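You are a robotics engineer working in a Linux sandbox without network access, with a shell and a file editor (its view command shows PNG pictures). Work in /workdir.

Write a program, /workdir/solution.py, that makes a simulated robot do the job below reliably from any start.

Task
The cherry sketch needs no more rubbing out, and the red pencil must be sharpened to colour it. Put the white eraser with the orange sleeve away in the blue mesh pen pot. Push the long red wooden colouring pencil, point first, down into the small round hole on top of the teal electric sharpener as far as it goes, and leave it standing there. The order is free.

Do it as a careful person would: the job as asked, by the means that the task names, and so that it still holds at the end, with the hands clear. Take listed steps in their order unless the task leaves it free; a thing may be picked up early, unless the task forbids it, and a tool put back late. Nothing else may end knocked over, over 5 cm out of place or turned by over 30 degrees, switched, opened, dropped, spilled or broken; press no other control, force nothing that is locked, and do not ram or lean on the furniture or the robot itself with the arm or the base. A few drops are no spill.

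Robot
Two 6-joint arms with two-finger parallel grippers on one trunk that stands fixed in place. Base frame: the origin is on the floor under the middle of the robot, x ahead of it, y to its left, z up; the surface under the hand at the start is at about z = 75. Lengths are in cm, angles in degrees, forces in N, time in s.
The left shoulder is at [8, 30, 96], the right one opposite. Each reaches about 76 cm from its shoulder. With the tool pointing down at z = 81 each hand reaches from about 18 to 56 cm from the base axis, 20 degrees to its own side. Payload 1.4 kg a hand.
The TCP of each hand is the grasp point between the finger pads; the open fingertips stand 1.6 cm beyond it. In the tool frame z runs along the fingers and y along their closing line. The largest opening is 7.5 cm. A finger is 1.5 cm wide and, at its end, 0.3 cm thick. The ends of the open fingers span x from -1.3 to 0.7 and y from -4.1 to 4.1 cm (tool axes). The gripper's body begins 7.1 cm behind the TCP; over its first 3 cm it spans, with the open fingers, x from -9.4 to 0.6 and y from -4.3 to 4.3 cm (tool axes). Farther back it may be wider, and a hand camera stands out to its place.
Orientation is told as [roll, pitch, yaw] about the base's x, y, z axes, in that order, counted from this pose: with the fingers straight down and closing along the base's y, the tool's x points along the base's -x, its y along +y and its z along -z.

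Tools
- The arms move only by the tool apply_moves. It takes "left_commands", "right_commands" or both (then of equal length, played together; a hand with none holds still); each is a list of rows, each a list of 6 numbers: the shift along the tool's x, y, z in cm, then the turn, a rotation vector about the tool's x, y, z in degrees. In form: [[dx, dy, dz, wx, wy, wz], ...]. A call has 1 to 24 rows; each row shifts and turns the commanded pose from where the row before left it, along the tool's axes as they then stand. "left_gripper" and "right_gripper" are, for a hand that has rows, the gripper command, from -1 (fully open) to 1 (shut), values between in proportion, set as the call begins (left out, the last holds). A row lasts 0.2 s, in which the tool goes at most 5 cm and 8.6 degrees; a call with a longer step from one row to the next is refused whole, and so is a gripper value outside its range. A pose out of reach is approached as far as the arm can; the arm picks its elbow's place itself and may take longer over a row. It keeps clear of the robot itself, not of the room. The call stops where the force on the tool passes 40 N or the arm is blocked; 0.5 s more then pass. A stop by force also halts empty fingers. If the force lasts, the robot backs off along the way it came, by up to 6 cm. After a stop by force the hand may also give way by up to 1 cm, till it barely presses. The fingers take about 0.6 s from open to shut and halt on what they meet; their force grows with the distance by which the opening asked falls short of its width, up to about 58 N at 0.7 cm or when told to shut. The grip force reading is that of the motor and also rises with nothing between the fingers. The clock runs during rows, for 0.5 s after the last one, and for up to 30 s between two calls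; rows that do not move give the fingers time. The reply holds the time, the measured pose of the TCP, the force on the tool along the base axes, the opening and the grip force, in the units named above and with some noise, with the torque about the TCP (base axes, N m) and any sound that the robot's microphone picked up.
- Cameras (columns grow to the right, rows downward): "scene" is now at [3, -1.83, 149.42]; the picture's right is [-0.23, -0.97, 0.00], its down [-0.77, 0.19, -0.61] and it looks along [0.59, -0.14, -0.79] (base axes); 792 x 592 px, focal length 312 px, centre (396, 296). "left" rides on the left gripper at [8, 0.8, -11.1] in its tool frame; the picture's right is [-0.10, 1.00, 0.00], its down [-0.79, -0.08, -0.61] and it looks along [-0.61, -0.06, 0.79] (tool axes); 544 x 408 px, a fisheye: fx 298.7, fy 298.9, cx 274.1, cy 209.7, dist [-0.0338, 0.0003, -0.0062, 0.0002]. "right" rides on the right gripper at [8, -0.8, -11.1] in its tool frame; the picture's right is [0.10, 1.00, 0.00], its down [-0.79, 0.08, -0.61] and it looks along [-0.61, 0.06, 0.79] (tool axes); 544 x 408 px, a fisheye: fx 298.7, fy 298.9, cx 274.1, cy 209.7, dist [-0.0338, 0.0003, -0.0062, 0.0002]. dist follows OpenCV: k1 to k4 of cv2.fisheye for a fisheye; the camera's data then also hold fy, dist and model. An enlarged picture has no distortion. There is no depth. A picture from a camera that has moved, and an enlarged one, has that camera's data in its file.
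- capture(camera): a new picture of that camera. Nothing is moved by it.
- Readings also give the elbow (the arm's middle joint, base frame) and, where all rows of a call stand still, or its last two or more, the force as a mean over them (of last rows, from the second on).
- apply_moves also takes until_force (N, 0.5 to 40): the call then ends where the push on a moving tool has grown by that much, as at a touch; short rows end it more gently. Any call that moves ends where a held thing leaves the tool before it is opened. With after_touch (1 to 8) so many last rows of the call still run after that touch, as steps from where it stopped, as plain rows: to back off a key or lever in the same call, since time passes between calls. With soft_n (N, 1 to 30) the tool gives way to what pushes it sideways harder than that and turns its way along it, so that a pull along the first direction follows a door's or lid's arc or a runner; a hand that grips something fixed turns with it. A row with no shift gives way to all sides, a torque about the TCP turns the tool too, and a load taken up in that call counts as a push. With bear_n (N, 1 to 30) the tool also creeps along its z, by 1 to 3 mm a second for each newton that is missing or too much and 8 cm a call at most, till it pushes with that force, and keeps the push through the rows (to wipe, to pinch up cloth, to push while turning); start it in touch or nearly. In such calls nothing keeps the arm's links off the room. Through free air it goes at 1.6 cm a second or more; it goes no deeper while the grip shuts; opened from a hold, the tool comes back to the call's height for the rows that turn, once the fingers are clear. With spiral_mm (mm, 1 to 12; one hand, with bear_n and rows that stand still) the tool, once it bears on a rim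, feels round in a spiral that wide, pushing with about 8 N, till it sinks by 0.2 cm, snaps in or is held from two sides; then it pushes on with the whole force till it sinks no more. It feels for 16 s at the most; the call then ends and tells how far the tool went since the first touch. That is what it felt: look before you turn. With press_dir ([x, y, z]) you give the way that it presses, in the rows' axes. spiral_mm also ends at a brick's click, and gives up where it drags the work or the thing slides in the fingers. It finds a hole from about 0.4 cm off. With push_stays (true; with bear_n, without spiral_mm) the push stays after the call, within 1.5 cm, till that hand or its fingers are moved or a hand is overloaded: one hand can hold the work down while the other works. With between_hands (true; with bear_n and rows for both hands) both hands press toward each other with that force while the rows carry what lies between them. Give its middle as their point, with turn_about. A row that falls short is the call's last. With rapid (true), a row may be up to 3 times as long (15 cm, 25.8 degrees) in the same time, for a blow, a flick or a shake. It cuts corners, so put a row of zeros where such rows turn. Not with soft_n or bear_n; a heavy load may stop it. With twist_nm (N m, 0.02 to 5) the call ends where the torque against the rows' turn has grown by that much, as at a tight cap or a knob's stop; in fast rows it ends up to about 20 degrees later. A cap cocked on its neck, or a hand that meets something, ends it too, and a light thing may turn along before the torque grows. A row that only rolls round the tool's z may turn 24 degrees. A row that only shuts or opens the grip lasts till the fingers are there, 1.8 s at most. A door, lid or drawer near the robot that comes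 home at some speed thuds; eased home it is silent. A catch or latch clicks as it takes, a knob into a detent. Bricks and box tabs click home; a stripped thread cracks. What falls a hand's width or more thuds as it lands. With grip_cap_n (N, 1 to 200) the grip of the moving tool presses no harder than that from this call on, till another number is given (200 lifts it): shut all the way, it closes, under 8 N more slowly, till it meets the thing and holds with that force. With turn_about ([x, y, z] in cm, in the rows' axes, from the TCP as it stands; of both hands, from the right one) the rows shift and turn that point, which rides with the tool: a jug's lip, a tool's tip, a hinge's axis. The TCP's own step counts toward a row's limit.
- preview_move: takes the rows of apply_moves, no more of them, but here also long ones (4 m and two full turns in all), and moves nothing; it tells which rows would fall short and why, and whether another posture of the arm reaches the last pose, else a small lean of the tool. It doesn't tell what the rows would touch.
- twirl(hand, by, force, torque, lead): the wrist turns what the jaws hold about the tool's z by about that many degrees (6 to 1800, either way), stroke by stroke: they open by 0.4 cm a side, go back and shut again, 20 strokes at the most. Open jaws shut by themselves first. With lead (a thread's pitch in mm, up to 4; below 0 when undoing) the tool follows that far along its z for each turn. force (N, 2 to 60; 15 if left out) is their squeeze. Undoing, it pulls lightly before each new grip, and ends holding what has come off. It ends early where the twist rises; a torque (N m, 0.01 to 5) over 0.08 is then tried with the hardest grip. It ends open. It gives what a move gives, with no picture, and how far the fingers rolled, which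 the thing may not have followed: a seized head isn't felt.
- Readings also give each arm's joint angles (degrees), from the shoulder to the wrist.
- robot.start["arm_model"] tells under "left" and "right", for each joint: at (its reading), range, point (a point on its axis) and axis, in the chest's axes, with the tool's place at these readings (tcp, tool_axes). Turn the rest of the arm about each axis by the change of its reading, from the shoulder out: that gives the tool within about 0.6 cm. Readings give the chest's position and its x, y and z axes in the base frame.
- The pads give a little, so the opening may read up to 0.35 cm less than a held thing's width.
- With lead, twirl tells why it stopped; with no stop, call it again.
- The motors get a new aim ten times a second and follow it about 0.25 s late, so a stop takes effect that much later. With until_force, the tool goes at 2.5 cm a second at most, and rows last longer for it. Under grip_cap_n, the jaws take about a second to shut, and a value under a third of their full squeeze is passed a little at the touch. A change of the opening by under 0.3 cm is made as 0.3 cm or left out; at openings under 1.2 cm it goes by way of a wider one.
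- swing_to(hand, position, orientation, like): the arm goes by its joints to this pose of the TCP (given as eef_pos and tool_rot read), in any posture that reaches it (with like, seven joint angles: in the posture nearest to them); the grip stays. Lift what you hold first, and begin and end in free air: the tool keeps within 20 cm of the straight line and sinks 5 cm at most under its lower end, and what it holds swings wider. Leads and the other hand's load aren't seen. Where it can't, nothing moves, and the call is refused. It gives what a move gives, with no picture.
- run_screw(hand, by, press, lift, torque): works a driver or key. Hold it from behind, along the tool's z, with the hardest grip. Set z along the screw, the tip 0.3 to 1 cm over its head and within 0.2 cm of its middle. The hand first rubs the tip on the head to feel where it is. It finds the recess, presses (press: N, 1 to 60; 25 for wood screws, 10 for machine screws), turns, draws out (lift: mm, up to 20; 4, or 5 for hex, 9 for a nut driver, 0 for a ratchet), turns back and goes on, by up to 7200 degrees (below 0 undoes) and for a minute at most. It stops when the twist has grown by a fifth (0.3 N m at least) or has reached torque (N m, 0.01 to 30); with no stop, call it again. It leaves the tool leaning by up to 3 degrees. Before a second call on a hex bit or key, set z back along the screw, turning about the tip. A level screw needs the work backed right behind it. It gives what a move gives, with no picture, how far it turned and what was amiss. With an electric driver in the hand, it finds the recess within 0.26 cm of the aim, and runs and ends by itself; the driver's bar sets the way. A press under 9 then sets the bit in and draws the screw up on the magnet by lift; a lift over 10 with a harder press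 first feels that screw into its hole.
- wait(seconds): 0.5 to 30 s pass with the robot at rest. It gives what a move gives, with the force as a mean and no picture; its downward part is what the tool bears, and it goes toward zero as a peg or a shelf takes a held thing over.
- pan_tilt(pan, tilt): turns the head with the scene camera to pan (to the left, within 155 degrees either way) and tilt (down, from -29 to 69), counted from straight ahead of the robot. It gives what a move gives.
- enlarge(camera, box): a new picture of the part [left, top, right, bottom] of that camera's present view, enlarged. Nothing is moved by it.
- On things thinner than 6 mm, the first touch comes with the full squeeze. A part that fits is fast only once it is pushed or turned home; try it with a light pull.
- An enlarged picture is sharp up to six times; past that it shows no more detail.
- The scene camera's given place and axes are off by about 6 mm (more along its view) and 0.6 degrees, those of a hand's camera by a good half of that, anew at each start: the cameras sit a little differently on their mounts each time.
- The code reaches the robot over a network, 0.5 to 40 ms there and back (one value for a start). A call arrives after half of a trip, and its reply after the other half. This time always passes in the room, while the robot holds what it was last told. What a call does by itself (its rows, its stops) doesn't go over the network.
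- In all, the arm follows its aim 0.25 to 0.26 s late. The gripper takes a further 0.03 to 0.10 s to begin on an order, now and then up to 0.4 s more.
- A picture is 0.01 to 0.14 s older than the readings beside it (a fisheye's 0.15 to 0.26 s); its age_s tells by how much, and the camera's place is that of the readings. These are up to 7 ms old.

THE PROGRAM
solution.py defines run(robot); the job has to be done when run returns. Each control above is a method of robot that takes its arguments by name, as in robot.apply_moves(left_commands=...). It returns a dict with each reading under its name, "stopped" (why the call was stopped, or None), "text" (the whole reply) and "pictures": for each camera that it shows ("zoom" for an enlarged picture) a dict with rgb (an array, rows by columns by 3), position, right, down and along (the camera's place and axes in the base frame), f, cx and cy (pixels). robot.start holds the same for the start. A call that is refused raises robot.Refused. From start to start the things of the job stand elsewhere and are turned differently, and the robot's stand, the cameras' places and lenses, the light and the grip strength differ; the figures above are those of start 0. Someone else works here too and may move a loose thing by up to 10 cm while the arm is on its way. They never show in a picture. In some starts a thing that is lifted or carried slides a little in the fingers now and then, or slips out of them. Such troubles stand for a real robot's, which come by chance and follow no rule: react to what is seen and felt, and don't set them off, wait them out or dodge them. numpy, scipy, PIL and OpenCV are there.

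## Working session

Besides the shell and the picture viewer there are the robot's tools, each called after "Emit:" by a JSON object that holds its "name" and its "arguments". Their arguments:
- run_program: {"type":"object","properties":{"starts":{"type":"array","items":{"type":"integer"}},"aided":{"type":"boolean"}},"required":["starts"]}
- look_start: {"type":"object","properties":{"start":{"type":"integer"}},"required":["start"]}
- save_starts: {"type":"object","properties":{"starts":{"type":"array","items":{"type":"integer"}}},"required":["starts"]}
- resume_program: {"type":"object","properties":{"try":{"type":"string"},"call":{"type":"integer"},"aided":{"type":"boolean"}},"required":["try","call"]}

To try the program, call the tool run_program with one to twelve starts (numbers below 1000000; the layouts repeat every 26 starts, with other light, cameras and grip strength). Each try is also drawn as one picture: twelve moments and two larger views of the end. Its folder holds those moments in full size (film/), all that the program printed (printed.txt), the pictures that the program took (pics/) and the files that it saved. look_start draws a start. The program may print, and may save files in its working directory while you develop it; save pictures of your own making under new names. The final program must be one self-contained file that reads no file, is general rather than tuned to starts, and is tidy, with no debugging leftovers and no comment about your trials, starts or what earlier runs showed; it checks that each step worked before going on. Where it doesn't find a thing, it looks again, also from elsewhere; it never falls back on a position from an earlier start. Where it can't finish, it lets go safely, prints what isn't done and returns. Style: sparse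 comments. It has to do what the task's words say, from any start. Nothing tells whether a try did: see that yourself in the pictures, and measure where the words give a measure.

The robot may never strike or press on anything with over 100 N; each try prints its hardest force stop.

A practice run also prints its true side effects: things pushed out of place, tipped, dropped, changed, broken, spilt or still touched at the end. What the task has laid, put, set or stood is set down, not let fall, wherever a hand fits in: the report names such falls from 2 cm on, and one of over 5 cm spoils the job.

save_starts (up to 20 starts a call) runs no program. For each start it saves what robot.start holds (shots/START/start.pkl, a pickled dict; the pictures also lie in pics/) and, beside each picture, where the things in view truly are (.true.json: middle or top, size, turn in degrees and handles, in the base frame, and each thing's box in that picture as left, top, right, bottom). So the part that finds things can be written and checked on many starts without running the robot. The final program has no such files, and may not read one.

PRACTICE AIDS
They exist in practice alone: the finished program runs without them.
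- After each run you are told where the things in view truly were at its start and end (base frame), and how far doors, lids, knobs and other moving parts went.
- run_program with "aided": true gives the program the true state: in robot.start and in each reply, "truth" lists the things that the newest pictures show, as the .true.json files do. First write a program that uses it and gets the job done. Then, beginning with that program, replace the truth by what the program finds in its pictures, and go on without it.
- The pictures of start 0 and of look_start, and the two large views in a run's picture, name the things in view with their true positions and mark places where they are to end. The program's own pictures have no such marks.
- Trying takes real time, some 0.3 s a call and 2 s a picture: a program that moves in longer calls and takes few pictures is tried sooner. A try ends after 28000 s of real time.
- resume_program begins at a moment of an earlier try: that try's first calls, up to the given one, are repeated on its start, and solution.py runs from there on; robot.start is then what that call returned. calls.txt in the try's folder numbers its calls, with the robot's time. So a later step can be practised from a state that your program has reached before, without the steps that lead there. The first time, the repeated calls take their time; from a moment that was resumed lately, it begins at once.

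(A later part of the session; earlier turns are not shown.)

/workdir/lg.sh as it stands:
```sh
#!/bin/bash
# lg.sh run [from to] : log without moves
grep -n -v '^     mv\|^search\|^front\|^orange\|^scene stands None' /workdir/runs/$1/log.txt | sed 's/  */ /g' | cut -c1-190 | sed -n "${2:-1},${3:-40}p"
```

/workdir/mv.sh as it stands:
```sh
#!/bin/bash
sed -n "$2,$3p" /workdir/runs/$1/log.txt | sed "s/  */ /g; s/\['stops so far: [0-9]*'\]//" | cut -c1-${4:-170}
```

```bash
cd /workdir && ./lg.sh 033_start5036 1 400 | cut -c1-220 | head -150; cat runs/033_start5036/printed.txt | tail -20
```

```text
1:TRUE pen pot [50.90 -22.20 79.90] 0 2.00 [39.78 29.99 93.71]
2:TRUE electric [48.30 14.30 80.90] 0 2.00 [39.78 29.99 93.71]
3:TRUE eraser [51.40 -9.10 75.60] 0 2.00 [39.78 29.99 93.71]
4:TRUE blunt co [48.40 3.00 75.40] 90 2.00 [39.78 29.99 93.71]
13: eraser? [71.04 -14.24 75.60] [70.49 -12.95 75.57]@89 0.29
14: eraser? [50.91 -7.75 75.60] [51.39 -8.43 75.57]@-55 0.93
16:grasp right 2.97 [51.50 -8.63 76.65] 5.00 5.50 [-2.93 -2.42 11.00]
20: sight eraser [51.95 -7.59 76.30]@-59 0.97
21:grasp right 5.28 [52.15 -8.30 76.65] 5.00 5.50 [0.00 0.00 6.00]
23: sight eraser [51.38 -7.64 75.79]@-61 0.95
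24:grasp right 4.57 [51.81 -8.21 76.65] 5.00 5.50 [0.00 0.00 3.00]
26: sight eraser [51.19 -7.75 75.69]@-60 0.95
34: lower: off 0.48
35:TRUE eraser [51.60 -8.60 75.60] 3 moved 0.5 60.10 [51.70 -8.28 77.03]
40: held eraser [0.00 0.00 0.00]
41:pot [51.00 -21.11 84.81] [50.99 -21.58 85.66] 1.26 [50.36 -21.22 83.67] 20.00
48:TRUE eraser [51.00 -21.10 76.00] 0 moved 7.2 78.80 [50.22 -21.66 84.41]
61: pencil? ([41.38 3.43 75.40 56.87 3.60 75.40] 0.65 15.50 [1.00 -0.50])
63:grasp right 3.31 [43.37 3.45 76.68] 35.00 3.60 [-9.00 -0.10 11.00]
66: sight pencil ([42.16 6.68 75.40 59.30 6.14 75.40] 0.60 13.85 [1.00 1.00])
67:TROUBLE the pencil may have been moved
74: pencil? ([41.38 3.44 75.40 56.87 3.60 75.40] 0.65 15.50 [1.00 -0.50])
76:grasp right 3.32 [43.37 3.46 76.68] 35.00 3.60 [-9.00 -0.09 11.00]
78: sight pencil ([42.30 6.69 75.40 59.44 6.12 75.40] 0.60 13.60 [1.00 1.00])
79:grasp right 3.91 [44.29 6.62 76.68] 35.00 3.60 [0.00 0.00 6.00]
81: sight pencil ([41.39 5.78 75.40 59.07 4.98 75.40] 0.65 14.65 [1.00 0.99])
82:grasp right 3.55 [43.38 5.69 76.68] 35.00 3.60 [0.00 0.00 3.00]
84: sight pencil ([41.72 5.46 75.40 60.40 4.60 75.40] 0.55 18.55 [1.00 1.00])
91: lower: off 1.22
92:grasp right 3.37 [43.71 5.37 76.68] 35.00 3.60 [0.00 0.00 4.22]
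94: sight pencil ([40.49 5.55 75.40 57.23 4.91 75.40] 0.55 14.35 [1.00 1.00])
95:grasp right 3.55 [42.48 5.47 76.68] 35.00 3.60 [0.00 0.00 4.22]
97: sight pencil ([40.42 5.69 75.40 56.96 4.99 75.40] 0.55 13.05 [1.00 1.00])
105: lower: off 0.00
106:TRUE blunt co [48.50 3.60 75.40] 90 moved 0.6 133.00 [42.58 5.74 77.93]
110: relax left [0.00 -0.02 -0.02]
112:TROUBLE the right hand has lost what it held
119: pencil? ([42.54 7.26 75.40 57.99 5.93 75.40] 0.65 15.55 [1.00 -0.50])
121:grasp right 8.28 [43.60 7.17 76.59] 45.00 3.60 [-12.95 1.11 11.00]
124: sight pencil ([43.23 10.34 75.40 58.69 8.25 75.40] 0.55 15.00 [1.00 1.00])
125:grasp right 9.85 [44.28 10.20 76.59] 45.00 2.40 [0.00 0.00 6.00]
128: sight pencil ([43.03 9.36 75.40 60.67 6.99 75.40] 0.65 17.65 [1.00 1.00])
129:grasp right 9.18 [44.08 9.22 76.59] 45.00 2.40 [0.00 0.00 3.00]
131: sight pencil ([43.45 9.01 75.40 62.13 6.48 75.40] 0.65 18.65 [1.00 1.00])
134:TRUE electric [48.60 14.30 80.90] 0 moved 0.3 164.30 [44.58 8.54 79.50]
137:TRUE electric [49.10 14.70 80.90] 0 moved 0.5 167.00 [45.65 8.66 78.71]
139:TRUE electric [49.50 15.00 80.90] 0 moved 0.5 168.30 [46.49 8.54 77.80]
143: lower: off 1.16
144:grasp right 9.18 [44.50 8.86 76.59] 45.00 2.40 [0.00 0.00 4.16]
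145:TRUE blunt co [49.50 4.90 75.40] 90 moved 1.3 172.20 [44.75 8.35 79.08]
148: sight pencil ([41.26 8.21 75.40 57.21 6.02 75.40] 0.45 10.10 [1.00 1.00])
149:grasp right 9.39 [42.31 8.07 76.59] 45.00 2.40 [0.00 0.00 4.16]
152: sight pencil ([41.50 8.10 75.40 57.41 6.02 75.40] 0.45 10.45 [1.00 1.00])
153:grasp right 9.32 [42.55 7.96 76.59] 45.00 3.60 [0.00 0.00 4.16]
157: sight pencil ([41.64 7.87 75.40 57.70 5.75 75.40] 0.45 11.25 [1.00 0.99])
166: lower: off 0.07
167:TRUE blunt co [49.60 5.40 75.40] 90 moved 0.7 190.80 [42.79 8.12 77.67]
174: sight offered ([47.38 -1.60 87.16 56.10 6.92 94.05] 0.55 13.25 [0.91 -0.50]) 0.48 13.42 1.10
176: sight offered ([48.20 -2.91 85.49 57.73 6.38 93.04] 0.65 14.45 [1.00 -0.50]) 0.05 13.61 1.01
181:TRUE pen pot [50.80 -23.10 79.90] 0 moved 0.9 219.20 [36.82 -46.17 93.79]
182:TRUE eraser [51.00 -22.00 76.00] 0 moved 0.9 219.20 [36.82 -46.17 93.79]
187: upright [1.17 -1.81 149.15] ([48.39 14.44 86.74 48.52 14.06 96.03] 0.75 9.25 [1.00 0.00])
188: upright [43.90 -11.13 98.67] ([45.33 14.47 90.75 46.13 14.32 99.01] 0.85 8.30 [1.00 0.00])
189:align [-3.47 -0.48 2.60] [-0.10 0.02 -1.00] 5.58
194: upright [0.63 -1.44 149.09] ([48.59 13.82 90.98 48.55 13.97 98.67] 0.75 7.75 [0.93 0.00])
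195: upright [43.97 -11.14 98.56] ([48.90 13.80 91.02 48.78 13.82 99.02] 0.75 8.05 [1.00 0.00])
196:align [0.36 0.05 2.48] [0.01 -0.02 -1.00] 1.19
199: upright [0.68 -1.34 149.15] ([48.54 13.99 88.98 48.49 14.13 96.83] 0.75 7.85 [0.95 0.00])
200: upright [43.97 -11.01 98.56] ([48.50 13.87 89.37 48.44 13.89 103.22] 0.80 8.00 [1.00 0.00])
201:align [-0.05 0.10 0.83] [0.00 -0.02 -1.00] 1.13
211: lower: off -0.25
212:TRUE blunt co [50.60 14.40 91.60] 175 moved 0.5 250.20 [51.04 14.06 94.06]
216: upright [0.87 -1.32 149.28] ([48.57 13.90 85.72 48.31 14.73 99.44] 0.75 13.55 [0.00 -0.50])
217: upright [44.10 -10.77 99.07] ([48.49 13.88 86.44 47.43 14.07 100.40] 0.85 14.05 [0.00 -0.50])
218:stands [-1.10 0.60 13.62] 0.38
223:scene stands [-0.02 0.06 -1.10 -0.28 0.88 12.68]
232:scene stands [-0.02 0.06 -1.10 -0.28 0.88 12.63]
Starting over: the pencil may have been moved
Starting over: the right hand has lost what it held
Done.
```

```bash
cd /workdir && cat src/e_job.py
```

```text
# ---------------------------------------------------------------- the job

WORK_MIDDLE, WORK_HALF = np.array([56.0, -6.0, DESK]), (25, 42)
ATTEMPTS = 8
IN_POT = "in the pot"


class Job:
    def __init__(self, robot):
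        self.robot = robot
        self.readings = dict(robot.start)
        self.room = Room()
        self.arms = [Arm(robot, self.readings, self.room, name) for name in SIDE]
        self.arms[0].partner, self.arms[1].partner = self.arms[::-1]
        self.mounts, self.mount_errors = {}, {}
        for arm in self.arms:
            picture, (p, r) = robot.start["pictures"][arm.name], arm.pose
            self.mounts[arm] = reposed(picture, r.T @ (picture["position"] - p), r.T)
            self.mount_errors[arm] = camera_error(self.mounts[arm], arm.width)
        self.scene = None
        self.overview = None
        self.landmarks = []
        self.last_seen = {}
        self.empty_places = []
        self.pencil_proud = False

    # ------------------------------------------------------------ looking

    def corrected(self, arm, picture):
        return reposed(picture, picture["position"] + arm.pose[1] @ self.mount_errors[arm] - arm.sag * UP)

    def capture(self, arm):
        return self.corrected(arm, self.robot.capture(camera=arm.name)["pictures"][arm.name])

    def close_up(self, arm, centre, size):
        """An enlarged picture of a box, by the arm's camera or, without an arm, by the scene camera."""
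        view = self.scene
        if arm:
            mount, (p, r) = self.mounts[arm], arm.pose
            view = self.corrected(arm, reposed(mount, p + r @ mount["position"], r))
        uv = project(view, box_corners(centre, X, size))
        limit = np.array(view["rgb"].shape[1::-1])
        low, high = np.clip([uv.min(0), uv.max(0)], 0, limit)
        if (high - low).min() < 8:
            raise Trouble("the place is out of the camera's view")
        box = [int(v) for v in (*low, *high)]
        picture = self.robot.enlarge(camera=arm.name if arm else "scene", box=box)["pictures"]["zoom"]
        return self.corrected(arm, picture) if arm else picture

    def take_overview(self):
        return self.close_up(None, WORK_MIDDLE + 4 * UP, (2 * WORK_HALF[0], 2 * WORK_HALF[1], 8))

    def views(self):
        """Pictures of the desk with the region each covers: one overall, then closer, then from the hands."""
        yield self.overview, WORK_MIDDLE, WORK_HALF
        for y in (-2, 22, -26, 44, -48):
            centre = np.array([54.0, y, DESK])
            yield self.close_up(None, centre + 4 * UP, (50, 40, 10)), centre, (27, 22)
        for arm in self.arms:
            side = SIDE[arm.name]
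            for x, y, azimuth, lean in ((44, 12, 150, 15), (52, 0, 110, 35), (52, 34, 190, 20), (54, 22, 250, 15)):
                p, r = np.array([x, y * side, DESK + 18]), leaning(heading(azimuth * side), lean)
                if risk(arm, p[None], r[None], arm.opening)[0] < 3:
                    arm.travel(p, r)
                    yield self.capture(arm), p * FLAT + DESK * UP, (24, 24)
            arm.park()

    def search(self, name, finder):
        for picture, centre, half in self.views():
            found = finder(picture, centre, half)
            log('search', name, centre, found)  #DBG
            if found is not None:
                for arm in self.arms:
                    arm.park()
                return found
        self.empty_places = []
        raise Trouble("the %s was not found" % name)

    def misleads(self, place):
        """Whether a hand has looked here more than once in vain."""
        return sum(norm(place - empty) < 3 for empty in self.empty_places) > 1

    def closer(self, picture, centre, size):
        """A sharper picture of a box, by the camera that took this picture."""
        for arm in self.arms:
            if norm(picture["position"] - arm.pose[0]) < 20:
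                return self.close_up(arm, centre, size)
        return self.close_up(None, centre, size)

    def sharpener_in(self, picture, centre, half):
        mouth = find_mouth(picture, centre, half)
        return None if mouth is None else fit_sharpener(picture, mouth)

    def eraser_in(self, picture, centre, half):
        """The eraser, in the pot or on the desk; or None."""
        pot = self.room.pot
        if (np.abs(pot - centre)[:2] < np.array(half) - 6).all():
            closer = self.closer(picture, pot - 5 * UP, (11, 11, 11))
            seen = find_pot(closer, pot, (7, 7), 0.8)
            log('orange in pot', seen, seen is not None and orange_in_pot(closer, seen))  #DBG
            if seen is not None and orange_in_pot(closer, seen) > 1.0:
                return IN_POT
        plan = Plan(picture, centre + 0.6 * UP, half, 0.1)
        for spot in [spot for spot in eraser_spots(plan) if plan.on_desk(spot) and not self.misleads(spot)][:7]:
            doubt = 0.3 if norm(picture["position"] - self.room.eye) < 5 else 2.0
            eraser, quality = fit_eraser(self.closer(picture, spot, (10, 10, 2)), spot, ERASER_SIZES, doubt)
            log('  eraser?', spot, eraser, quality)  #DBG
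            if quality > 0.68:
                return on_desk(eraser)
        return None

    def pencil_in(self, picture, centre, half):
        """The red pencil, lying on the desk with its point in sight; or None."""
        plan = Plan(picture, centre + 0.4 * UP, half, 0.1)
        for shaft in [shaft for shaft in find_shafts(plan) if plan.on_desk(shaft.ends.mean(0))][:3]:
            if shaft.seen > 5:
                middle, along = shaft.ends.mean(0), unit(shaft.ends[0] - shaft.ends[1])
                closer = self.closer(picture, middle, (*(12 + 14 * np.abs(along[:2])), 1))
                shaft = trace_shaft(closer, middle, along, np.cross(UP, along))
            log('  pencil?', shaft)  #DBG
            pointed = shaft and shaft.wood[0] > max(0.35, shaft.wood[1] + 0.25)
            if pointed and shaft.seen > 8 and 0.5 < shaft.width < 0.98 and not self.misleads(shaft.ends.mean(0)):
                return pencil_of(shaft)
        return None

    def clear_view(self):
        """Puts down whatever is held and takes both arms aside."""
        for arm in sorted(self.arms, key=lambda a: a.held is not None):
            if arm.shut and arm.width > EMPTY_GRIP:
                self.lay_down(arm)
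            arm.held, arm.sag = None, 0.0
            if arm.height < DESK + SHARPENER_HEIGHT + 4:
                arm.shift(6 * UP)
            arm.park()

    def survey(self):
        """Finds the desk's edge and what stands and lies on it."""
        if self.scene is None:
            self.robot.pan_tilt(pan=-5, tilt=54)
            self.scene = self.robot.capture(camera="scene")["pictures"]["scene"]
            self.room.eye = self.scene["position"]
        self.overview = self.take_overview()
        self.landmarks = [(finder, finder(self.overview, WORK_MIDDLE, WORK_HALF)) for finder in (find_pot, find_mouth)]
        desk = Plan(self.overview, WORK_MIDDLE + 0.6 * UP, WORK_HALF, 0.15)
        low = opened(~(desk.yellow | desk.white | desk.blue | desk.teal), 0.75 / desk.cell)
        self.room.clutter = desk.points[::2, ::2][low[::2, ::2]]
        self.room.cord = cord_in(desk)
        self.room.front = desk.points[0, np.argmax(desk.yellow.mean(0) > 0.4), 0]
        log('front', self.room.front)  #DBG
        self.room.sharpener = self.search("sharpener", self.sharpener_in)
        self.room.pot = self.search("pen pot", find_pot)

    def check_landmarks(self, arm, trusting):
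        """Makes sure that pot and sharpener stand where the survey found them, as far as the arm lets them show."""
        picture = self.take_overview()
        for finder, before in self.landmarks:
            if before is not None:
                now = finder(picture, before, (16, 16))
                hidden = trusting or sight_gap(self.room.eye, ring(before, 3.0, 8), *arm.balls()) < 7
                if not hidden if now is None else norm(now - before) > 1.5:
                    log('landmark', before, now)  #DBG
                    raise Trouble("the pen pot or the sharpener has been moved")

    def sight_eraser(self, arm, eraser):
        picture = self.capture(arm)
        doubt = max(1.2, 0.09 * norm(picture["position"] - eraser.centre))
        for spot in eraser_spots(Plan(picture, eraser.centre, (11, 11), 0.08), expected=True)[:5]:
            seen, quality = fit_eraser(self.close_up(arm, spot, (8, 8, 3)), spot, ERASER_SIZES, doubt)
            log('  sight eraser', seen, quality)  #DBG
            if quality > 0.6:
                # Blurred edges make the eraser look a little smaller, and so farther away, than it is.
                return on_desk(seen._replace(centre=0.94 * seen.centre + 0.06 * picture["position"]))
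        return None

    def sight_held_eraser(self, arm):
        """How the eraser now sits in the fingers."""
        eraser = placed(arm.held, *arm.pose)
        slip = eraser_slip(self.close_up(arm, eraser.centre, (8, 8, 4)), eraser)
        log('  held eraser', slip @ arm.pose[1])  #DBG
        return arm.held._replace(centre=arm.held.centre + slip @ arm.pose[1])

    def sight_pencil(self, arm, pencil):
        plan = Plan(self.capture(arm), pencil.centre, (12, 7), 0.06, pencil.along, np.cross(UP, pencil.along))
        for shaft in find_shafts(plan, np.arange(-25.0, 26)):
            log('  sight pencil', shaft)  #DBG
            if shaft.seen < 4 or not 0.42 < shaft.width < 1.0:
                continue
            order = np.argsort(-shaft.ends @ pencil.along)
            shaft = shaft._replace(ends=shaft.ends[order], wood=shaft.wood[order])
            seen = pencil_of(shaft)
            slid = (seen.centre - pencil.centre) @ seen.along
            if norm(shaft.ends[0] - shaft.ends[1]) > PAINTED_LENGTH - 1 or shaft.wood[0] > 0.35 and slid > -3:
                return seen
            return seen._replace(centre=seen.centre - slid * seen.along)
        return None

    def sight_offered(self, taker, pencil):
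        """The pencil in the other hand as the taker sees it: in the plane of the pads, as near as its length tells."""
        p, r = taker.partner.pose
        picture = self.capture(taker)
        pads = pencil.centre + pencil.along * ((p - pencil.centre) @ pencil.along)
        across = unit(np.cross(r[:, 1], pencil.along))
        for shaft in find_shafts(Plan(picture, pads - 6.5 * pencil.along, (6, 9), 0.06, pencil.along, across),
                                 np.arange(-45.0, 46)):
            order = np.argsort(shaft.ends @ pencil.along)
            blunt, front = shaft.ends[order]
            along, scale = unit(front - blunt), PAINTED_LENGTH / norm(front - blunt)
            log('  sight offered', shaft, norm(np.cross(pads - blunt, along)), (pads - blunt) @ along, scale)  #DBG
            if shaft.seen > 4 and 0.4 < shaft.width < 1.05 and norm(np.cross(pads - blunt, along)) < 5.0:
                if shaft.wood[order[1]] > 0.35 and scale > 1.15:
                    blunt = front - PAINTED_LENGTH * along
                elif shaft.wood[order[1]] > 0.35 and scale > 0.85:
                    blunt = picture["position"] + scale * (blunt - picture["position"])
                return pencil._replace(centre=blunt + along * PENCIL_LENGTH / 2, along=along)
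        raise Trouble("the pencil does not show in the other hand")

    def sight_upright(self, watcher):
        """Both ends of the red shaft over the mouth, from the scene camera's and the watcher's views together."""
        mouth, pictures, shafts = self.room.sharpener.mouth, [], []
        for arm, tilt_doubt in ((None, 0.5), (watcher, 4.0)):
            pictures.append(centred_on_funnel(self.close_up(arm, mouth + 5 * UP, (8, 8, 24)), mouth, tilt_doubt))
            if pictures[-1] is None:
                raise Trouble("the sharpener's mouth is not in sight")
            shafts.append(upright_shaft(pictures[-1], mouth))
            log('  upright', pictures[-1]['position'], shafts[-1])  #DBG
            if shafts[-1] is None:
                raise Trouble("the pencil does not show over the sharpener")
        eye, camera = (picture["position"] for picture in pictures)
        normal = np.cross(*(shafts[0].ends - eye))
        rays = shafts[1].ends - camera
        return camera + rays * (((eye - camera) @ normal) / (rays @ normal))[:, None], shafts[1].wood

    # ------------------------------------------------------------ picking up and putting down

    def approach(self, name, thing, plan, sight):
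        """Brings the open fingers down to the desk around a lying thing, looking at it on the way.

        Returns the grasp and the thing as last seen.
        """
        same_place = norm(thing.centre - self.last_seen.get(name, 0)) < 1.0
        self.last_seen[name] = thing.centre
        grasp = plan(self.arms, thing)
        if grasp is None:
            raise Trouble("the %s is out of reach" % name)
        arm, hover, felt = grasp.arm, plan_first_look(grasp), False
        for look in range(9):
            log('grasp', arm.name, grasp.cost, grasp.position, angle(grasp.axes[:, 2], -UP), grasp.opening, hover - grasp.position)  #DBG
            if arm.opening != grasp.opening:
                arm.grip(grasp.opening)
            arm.travel(hover, grasp.axes)
            arm.settle(hover, within=0.6)
            if look < 2:
                self.check_landmarks(arm, same_place)
            seen = sight(arm, thing)
            if seen is None:
                self.room.blind_views.append(thing.centre - arm.pose[0] - arm.pose[1] @ camera_place(arm.name))
                self.empty_places.append(self.last_seen[name])
                raise Trouble("the %s does not show where it was" % name)
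            error = (seen.centre - thing.centre) * FLAT
            if not same_place and (norm(error) > 3.0 or abs(seen.along @ thing.along) < 0.9):
                raise Trouble("the %s may have been moved" % name)
            self.room.shift(error)
            thing, grasp, last = seen, plan([arm], seen, grasp), grasp
            if grasp is None:
                raise Trouble("the %s is out of reach" % name)
            steady = norm(grasp.position - last.position) < 1.2 and turn_size(grasp.axes, last.axes) < 12
            if look > 1 and steady and grasp.opening == last.opening:
                arm.slide(arm.aim[0] + (grasp.position - arm.pose[0]) * FLAT - 0.5 * UP, grasp.axes)
                arm.settle(grasp.position * FLAT + UP * arm.height, within=0.25, tries=2)
                off = arm.lower(grasp.position[2] + arm.sag, 1.8)
                if abs(off) < 0.6 or felt and off < 1.0:
                    return grasp, thing
                if felt or off > 2.0:
                    arm.failed_grasps.append(grasp.axes)
                    raise Trouble("the fingers came down on something")
                arm.sag, felt = arm.sag + off, True
            hover = grasp.position + UP * (arm.sag + (3.0 if look else 6.0))
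        raise Trouble("the hand did not come to rest over the %s" % name)

    def pick_up(self, name, thing, plan, sight):
        """Takes a lying thing from the desk and returns the arm that holds it."""
        grasp, thing = self.approach(name, thing, plan, sight)
        arm = grasp.arm
        if grasp.held is None:
            across = np.cross(UP, thing.along)
            cord_side = np.sign(((self.room.cord_near(thing, 3.0) - thing.centre) @ across).sum())
            arm.shift(0.4 * UP - 5.5 * cord_side * across, 0.6)
            raise Trouble("the %s had first to be pushed clear of the cord" % name)
        width = grasp.held.size[0 if abs(grasp.held.along[1]) > 0.7 else 1]
        if abs(grasp.axes[2, 1]) > 0.1 and width + 1.2 < grasp.opening:
            arm.grip(width + 0.8)
            arm.lower(arm.height - 0.4, 1.0)
        arm.grip(0)
        if not max(EMPTY_GRIP, width - 0.7) < arm.width < width + 0.3:
            arm.grip(grasp.opening)
            arm.failed_grasps.append(grasp.axes)
            raise Trouble("the fingers missed the %s" % name)
        arm.held, arm.sag = grasp.held, 0.0
        self.room.clutter, self.room.blind_views = self.room.clutter_without(thing), []
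        crossing = self.room.cord_near(thing, 0.25)
        if len(crossing) > 4:
            way = thing.along * np.sign((grasp.position - crossing.mean(0)) @ thing.along)
            arm.shift(1.5 * UP + way * (((crossing - thing.centre) @ way).max() + thing.size[0] / 2 + 1.5), 0.8)
        arm.shift(5.5 * UP, 1.0)
        return arm

    def lay_down(self, arm):
        goal = arm.held and plan_rest(arm)
        if goal:
            arm.travel(goal.position + 4 * UP, goal.axes)
        arm.lower(goal.position[2] if goal else DESK + 1.5, 1.8)
        arm.grip(min(arm.width + 2, FULL_OPENING))
        arm.shift(7 * UP, 1.0)

    # ------------------------------------------------------------ the eraser

    def hover_over_pot(self, arm):
        """Centres the held eraser over the pot by the hand's camera. Returns the pose in which to let go."""
        for look in range(5):
            goal = plan_release(arm, arm.held)
            if goal is None:
                raise Trouble("the eraser cannot go into the pot as it is held")
            if look and norm((goal.position - arm.pose[0]) * FLAT) < 1.0 and turn_size(goal.axes, arm.aim[1]) < 12:
                return goal
            centres, radii = tool_balls(arm.name, goal.position, goal.axes, arm.width, arm.held)
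            above = goal.position + UP * (self.room.pot[2] + 2.0 - (centres[:, 2] - radii).min())
            arm.travel(above, goal.axes)
            arm.settle(above, within=0.4)
            if look == 0:
                arm.held = self.sight_held_eraser(arm)
            pot = find_pot(self.capture(arm), self.room.pot, (12, 12), 0.8)
            log('pot', self.room.pot, pot, goal.cost, goal.position, angle(goal.axes[:, 2], -UP))  #DBG
            if pot is None:
                raise Trouble("the pen pot is no longer where it was")
            self.room.pot = pot
        raise Trouble("the hand did not come to rest over the pen pot")

    def dip_into_pot(self, arm, nudge):
        """Lowers the held eraser into the pot, nudged toward the camera's side. False if the rim holds it up."""
        _, p, r = self.hover_over_pot(arm)
        p = p + nudge * unit(r[:, 0] * FLAT)
        arm.slide(arm.aim[0] + (p - arm.pose[0]) * FLAT - UP, r)
        lag = arm.lag
        while arm.height > p[2] + 0.3:
            arm.shift(0.7 * (p - arm.pose[0]) * FLAT - UP * min(1.0, arm.height - p[2]), 0.7)
            if arm.lag > lag + 2.2:
                log('TROUBLE dip', nudge, arm.height - p[2])  #DBG
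                arm.shift(8 * UP, 1.0)
                return False
        return True

    def stow_eraser(self):
        """One go at the eraser. True once it is seen lying in the pot."""
        eraser = self.search("eraser", self.eraser_in)
        if eraser is IN_POT:
            return True
        arm = self.pick_up("eraser", eraser, plan_eraser_grasp, self.sight_eraser)
        if not any(self.dip_into_pot(arm, nudge) for nudge in (0, -0.9, 0.9)):
            raise Trouble("the hand met the pen pot")
        arm.grip(arm.width + 1.0)
        arm.shift(UP * (self.room.pot[2] + 7 - arm.height), 1.0)
        return False

    # ------------------------------------------------------------ the pencil

    def take_offered(self, taker, pencil, side):
        """Closes in on the offered pencil by sight and grips it. Returns how it is then held."""
        for look in range(5):
            seen = self.sight_offered(taker, pencil)
            offset = (taker.partner.pose[0] - seen.centre) @ seen.along
            if look and not 0.0 < offset < 9.0:
                raise Trouble("the pencil has slid too far in the fingers")
            nearer_end = np.clip(GIVER_OFFSET - 1 - offset, 0, 3.3)
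            hold = TAKER_HOLD._replace(centre=TAKER_HOLD.centre + nearer_end * TAKER_ALONG)
            p, r = pose_for(hold, seen.centre, seen.along, side)
            if joints(taker.name, p, r)[1] < 0 or turn_size(r, taker.aim[1]) > 30:
                raise Trouble("the pencil has turned too far in the fingers")
            centred = look > 0 and abs((p - taker.pose[0]) @ r[:, 1]) < 1.0
            pencil, p = seen, p if centred else p + 3.5 * r @ BACK_OFF
            taker.slide(taker.aim[0] + p - taker.pose[0], r, 1.0)
            taker.settle(p, within=0.25, tries=3)
            if centred:
                taker.grip(0)
                if EMPTY_GRIP < taker.width < 1.05:
                    return hold
                break
        raise Trouble("the other hand missed the pencil")

    def hand_over(self, giver):
        """Passes the pencil to the other hand, which takes it near the blunt end and pointing along it."""
        taker = giver.partner
        found = plan_handover(giver)
        if found is None:
            raise Trouble("there is no room to hand the pencil over")
        p, r, side = found
        taker.grip(TAKER_OPENING)
        giver.travel(p, r)
        pencil = placed(giver.held, *giver.pose)
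        p, r = pose_for(TAKER_HOLD, pencil.centre, pencil.along, side)
        taker.travel(p + 7 * r @ BACK_OFF, r)
        try:
            taker.held = self.take_offered(taker, pencil, side)
        except Trouble:
            taker.grip(TAKER_OPENING)
            taker.shift(-6 * taker.aim[1][:, 2], 1.0)
            raise
        giver.grip(3.0)
        giver.shift(-5.5 * giver.aim[1][:, 2], 1.0)
        giver.park()
        return taker

    def align(self, arm, watcher):
        """Brings the pencil upright with its point just over the mouth. Returns how far over."""
        mouth = self.room.sharpener.mouth
        for look in range(8):
            (low, high), wood = self.sight_upright(watcher)
            if wood[0] < 0.2:
                raise Trouble("the pencil's point does not show")
            along = unit(low - high)
            point = low + PENCIL_CONE * along
            miss, tilt, gap = norm((point - mouth) * FLAT), angle(along, -UP), point[2] - mouth[2]
            log('align', point - mouth, along, tilt)  #DBG
            if miss < 0.25 + 0.03 * look and tilt < 3 + 0.4 * look and 0.2 < gap < 1.8:
                return gap
            p, r = arm.pose
            spin = turn_between(along, -UP) if tilt > 2.5 else np.eye(3)
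            p = mouth + UP * (1.0 if tilt < 10 and miss < 2.5 else 2.5) + spin @ (p - point)
            if joints(arm.name, p, spin @ r)[1] < 0:
                raise Trouble("the pencil has turned too far in the fingers")
            if gap < 0.3:
                arm.shift(UP * (2.0 - gap))
            arm.slide(arm.aim[0] + p - arm.pose[0], spin @ arm.aim[1], 1.0)
            arm.settle(p, within=0.12)
        raise Trouble("the pencil could not be brought over the mouth")

    def push_in(self, arm, watcher):
        """Sinks the held pencil to the bottom of the bore."""
        for _ in range(3):
            gap = self.align(arm, watcher)
            bottom = arm.height - gap - BORE_DEPTH
            if 0.6 < arm.lower(bottom, 1.2, 2.0) < BORE_DEPTH - 0.8:
                arm.feel_in()
            if -1.5 < arm.height - bottom < 0.8:
                return
            arm.shift(UP * (bottom + BORE_DEPTH + 3 - arm.aim[0][2]), 1.0)
        raise Trouble("the pencil did not go into the hole")

    def insert(self, arm):
        watcher, mouth = arm.partner, self.room.sharpener.mouth
        poses = plan_watched_insertion(arm)
        if poses is None:
            raise Trouble("the pencil cannot go into the sharpener as it is held")
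        goal, watch = poses
        arm.travel(goal.position + 4 * UP, goal.axes)
        watcher.grip(FULL_OPENING)
        watcher.travel(watch.position, watch.axes)
        self.push_in(arm, watcher)
        self.room.pencil_stands = True
        for pushes in range(3):
            p, r = arm.pose
            arm.grip(5.0)
            arm.slide(withdrawn(p, r), step=1.0)
            arm.park()
            (_, top), _ = self.sight_upright(watcher)
            log('stands', top - mouth, norm(top - mouth) - STANDING_LENGTH)  #DBG
            self.pencil_proud = norm(top - mouth) - STANDING_LENGTH > (1.15 if pushes else 0.6)
            if not self.pencil_proud or pushes == 2:
                return
            arm.travel(withdrawn(p, r), r)
            arm.slide(p, step=1.0)
            arm.grip(0)
            arm.feel_in()

    def pencil_stands(self):
        """Whether the scene camera shows the pencil standing in the mouth, about as high as it should."""
        mouth = self.room.sharpener.mouth
        shaft = upright_shaft(self.close_up(None, mouth + 6 * UP, (7, 7, 18)), mouth)
        log('scene stands', shaft and shaft.ends - mouth)  #DBG
        if shaft is None:
            return False
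        low, high = norm(shaft.ends - mouth)
        return low < 1.8 and abs(high - STANDING_LENGTH) < 2.5

    def stand_pencil(self):
        """One go at the pencil. True once it is seen standing in the sharpener."""
        self.room.pencil_stands = self.pencil_stands()
        if self.room.pencil_stands:
            return True
        arm = self.pick_up("pencil", self.search("pencil", self.pencil_in), plan_pencil_grasp, self.sight_pencil)
        direct = plan_insertion(arm, arm.held)
        passed = plan_insertion(arm.partner, TAKER_HOLD) if -arm.held.centre @ arm.held.along > 2.5 else None
        if cost_of(passed, np.inf) + 2 < cost_of(direct, np.inf):
            self.insert(self.hand_over(arm))
        elif direct:
            self.insert(arm)
        return False

    # ------------------------------------------------------------ the whole

    def attempt(self, step):
        """Repeats a step, each time from a fresh look at the desk, until it reports that its aim is met."""
        for _ in range(ATTEMPTS):
            try:
                self.clear_view()
                self.survey()
                if step():
                    return True
            except (Trouble, ValueError, self.robot.Refused) as trouble:
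                print("Starting over:", trouble)
                log("TROUBLE", trouble)  #DBG
        return False

    def leave(self):
        for _ in range(3):
            with suppress(Trouble, ValueError, self.robot.Refused):
                return self.clear_view()
        print("Not done: the arms could not be taken aside.")


def run(robot):
    job = Job(robot)
    steps = {"the eraser is not in the pen pot": job.stow_eraser,
             "the red pencil does not stand in the sharpener": job.stand_pencil}
    for _ in range(2):
        faults = [fault for fault, step in steps.items() if not job.attempt(step)]
    if job.pencil_proud:
        faults.append("the pencil does not go all the way in")
    job.leave()
    print("Not done: %s." % " and ".join(faults) if faults else "Done.")
```

```bash
cd /workdir && ./mv.sh 033_start5036 100 146 200; ls runs/033_start5036 runs/033_start5036/film
```

```text
 mv r 127.10 at [42.44 5.75 78.69] err [0.19 0.19 0.66] 0.70 F [0.2, 0.6, 2.0] w 3.58 
 mv r 128.20 at [42.36 5.61 78.06] err [0.15 0.22 0.73] 0.70 F [0.0, -0.1, 1.7] w 3.58 
 mv r 129.40 at [42.45 5.57 77.87] err [0.23 0.25 1.24] 0.80 F [-0.4, 0.6, 4.9] w 3.57 
 mv r 130.50 at [42.45 5.57 77.82] err [0.23 0.25 1.89] 0.70 F [-0.3, 0.9, 7.0] w 3.56 
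 mv r 131.40 at [42.43 5.60 77.90] err [0.21 0.28 1.11] 0.70 F [-0.3, 0.4, 4.1] w 3.57 
 lower: off 0.00
TRUE blunt co [48.50 3.60 75.40] 90 moved 0.6 133.00 [42.58 5.74 77.93]
 mv r 133.00 at [42.58 5.74 77.93] err [0.36 0.42 1.14] 1.20 F [0.3, 1.2, 3.5] w 0.57 
 mv r 134.90 at [42.05 5.04 81.38] err [-0.17 -0.28 -0.91] 1.10 F [-1.1, 0.0, -2.2] w 0.55 true [47.9, 2.9, 78.6] -92.0 89 inhand [-0.09 -1.87 1.82]
 mv l 137.20 at [36.58 46.26 93.75] err [-0.02 -0.01 -0.26] 0.40 F [-0.7, -0.2, -0.9] w 4.49 stopped in row 1 (right hand): the held thing left the tool; the commanded pose is now the measured one ['s
 relax left [0.00 -0.02 -0.02]
 mv r 141.60 at [47.85 -8.82 86.63] err [-0.19 -0.04 -1.31] 2.20 F [6.6, 2.5, -2.2] w 0.00 true [49.6, 6.2, 75.4] 84.0 90 inhand [ 4.77 5.55 14.1 ]
TROUBLE the right hand has lost what it held
 mv r 143.30 at [47.86 -8.84 92.36] err [-0.18 -0.06 -1.58] 2.30 F [-0.6, 0.9, -1.6] w 0.00 
 mv r 147.00 at [37.02 -46.19 93.35] err [0.42 0.08 -0.66] 1.50 F [0.4, -0.1, -0.8] w 0.00 
front 36.35
search sharpener [56.00 -6.00 75.00] ([49.51 13.55 86.80] [0.77 -0.64 0.00])
search pen pot [56.00 -6.00 75.00] [50.90 -21.47 84.80]
scene stands None
 pencil? ([42.54 7.26 75.40 57.99 5.93 75.40] 0.65 15.55 [1.00 -0.50])
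search pencil [56.00 -6.00 75.00] [49.37 6.67 75.40]@175
grasp right 8.28 [43.60 7.17 76.59] 45.00 3.60 [-12.95 1.11 11.00]
 mv r 151.00 at [36.89 -46.15 93.40] err [0.29 0.12 -0.61] 1.50 F [-0.4, 1.2, -1.3] w 3.60 
 mv r 155.40 at [30.70 7.98 87.36] err [0.06 -0.30 -0.23] 1.30 F [0.1, 0.3, 1.1] w 3.60 
 sight pencil ([43.23 10.34 75.40 58.69 8.25 75.40] 0.55 15.00 [1.00 1.00])
grasp right 9.85 [44.28 10.20 76.59] 45.00 2.40 [0.00 0.00 6.00]
 mv r 157.30 at [30.66 8.02 87.37] err [0.02 -0.26 -0.22] 1.10 F [0.3, -0.4, 1.5] w 2.39 
 mv r 159.40 at [44.12 10.06 82.32] err [-0.16 -0.14 -0.27] 0.50 F [-4.3, -5.9, 1.5] w 2.39 
 sight pencil ([43.03 9.36 75.40 60.67 6.99 75.40] 0.65 17.65 [1.00 1.00])
grasp right 9.18 [44.08 9.22 76.59] 45.00 2.40 [0.00 0.00 3.00]
 mv r 161.30 at [43.83 9.15 79.83] err [-0.25 -0.07 0.24] 1.10 F [-1.0, 2.3, 3.4] w 2.39 
 sight pencil ([43.45 9.01 75.40 62.13 6.48 75.40] 0.65 18.65 [1.00 1.00])
 mv r 162.40 at [43.95 8.94 79.63] err [-0.80 0.01 0.54] 1.70 F [-4.1, -1.4, 4.4] w 2.38 
 mv r 163.30 at [44.16 8.67 79.50] err [-1.13 -0.19 0.41] 2.20 F [-8.9, -7.7, 4.0] w 2.37 
TRUE electric [48.60 14.30 80.90] 0 moved 0.3 164.30 [44.58 8.54 79.50]
 mv r 164.30 at [44.58 8.54 79.50] err [-1.05 -0.51 0.28] 2.60 F [-8.2, -7.6, 4.7] w 2.38 
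 mv r 165.60 at [44.81 8.49 79.20] err [-0.82 -0.56 1.58] 2.60 F [-10.2, -7.5, 9.1] w 2.34 
TRUE electric [49.10 14.70 80.90] 0 moved 0.5 167.00 [45.65 8.66 78.71]
 mv r 167.00 at [45.65 8.66 78.71] err [0.02 -0.39 2.69] 2.70 F [-6.8, -1.4, 11.5] w 2.32 
TRUE electric [49.50 15.00 80.90] 0 moved 0.5 168.30 [46.49 8.54 77.80]
 mv r 168.30 at [46.49 8.54 77.80] err [0.86 -0.51 3.10] 4.10 F [-4.7, -4.9, 9.7] w 2.34 
 mv r 169.40 at [46.52 8.56 77.69] err [0.89 -0.49 3.69] 4.30 F [-8.2, -7.3, 12.8] w 2.32 
 mv r 170.60 at [46.38 8.52 77.75] err [0.75 -0.53 0.86] 3.50 F [-4.6, -6.1, 5.3] w 2.37 
 lower: off 1.16
grasp right 9.18 [44.50 8.86 76.59] 45.00 2.40 [0.00 0.00 4.16]
TRUE blunt co [49.50 4.90 75.40] 90 moved 1.3 172.20 [44.75 8.35 79.08]
 mv r 172.20 at [44.75 8.35 79.08] err [0.25 -0.51 -1.67] 1.80 F [5.5, 8.0, -1.1] w 2.39 
runs/033_start5036:
calls.txt
film
film.png
log.txt
pics
printed.txt
solution.py

runs/033_start5036/film:
00_0s.png
01_17s.png
02_38s.png
03_57s.png
04_79s.png
05_96s.png
06_116s.png
07_138s.png
08_164s.png
09_193s.png
10_231s.png
11_268s.png
```

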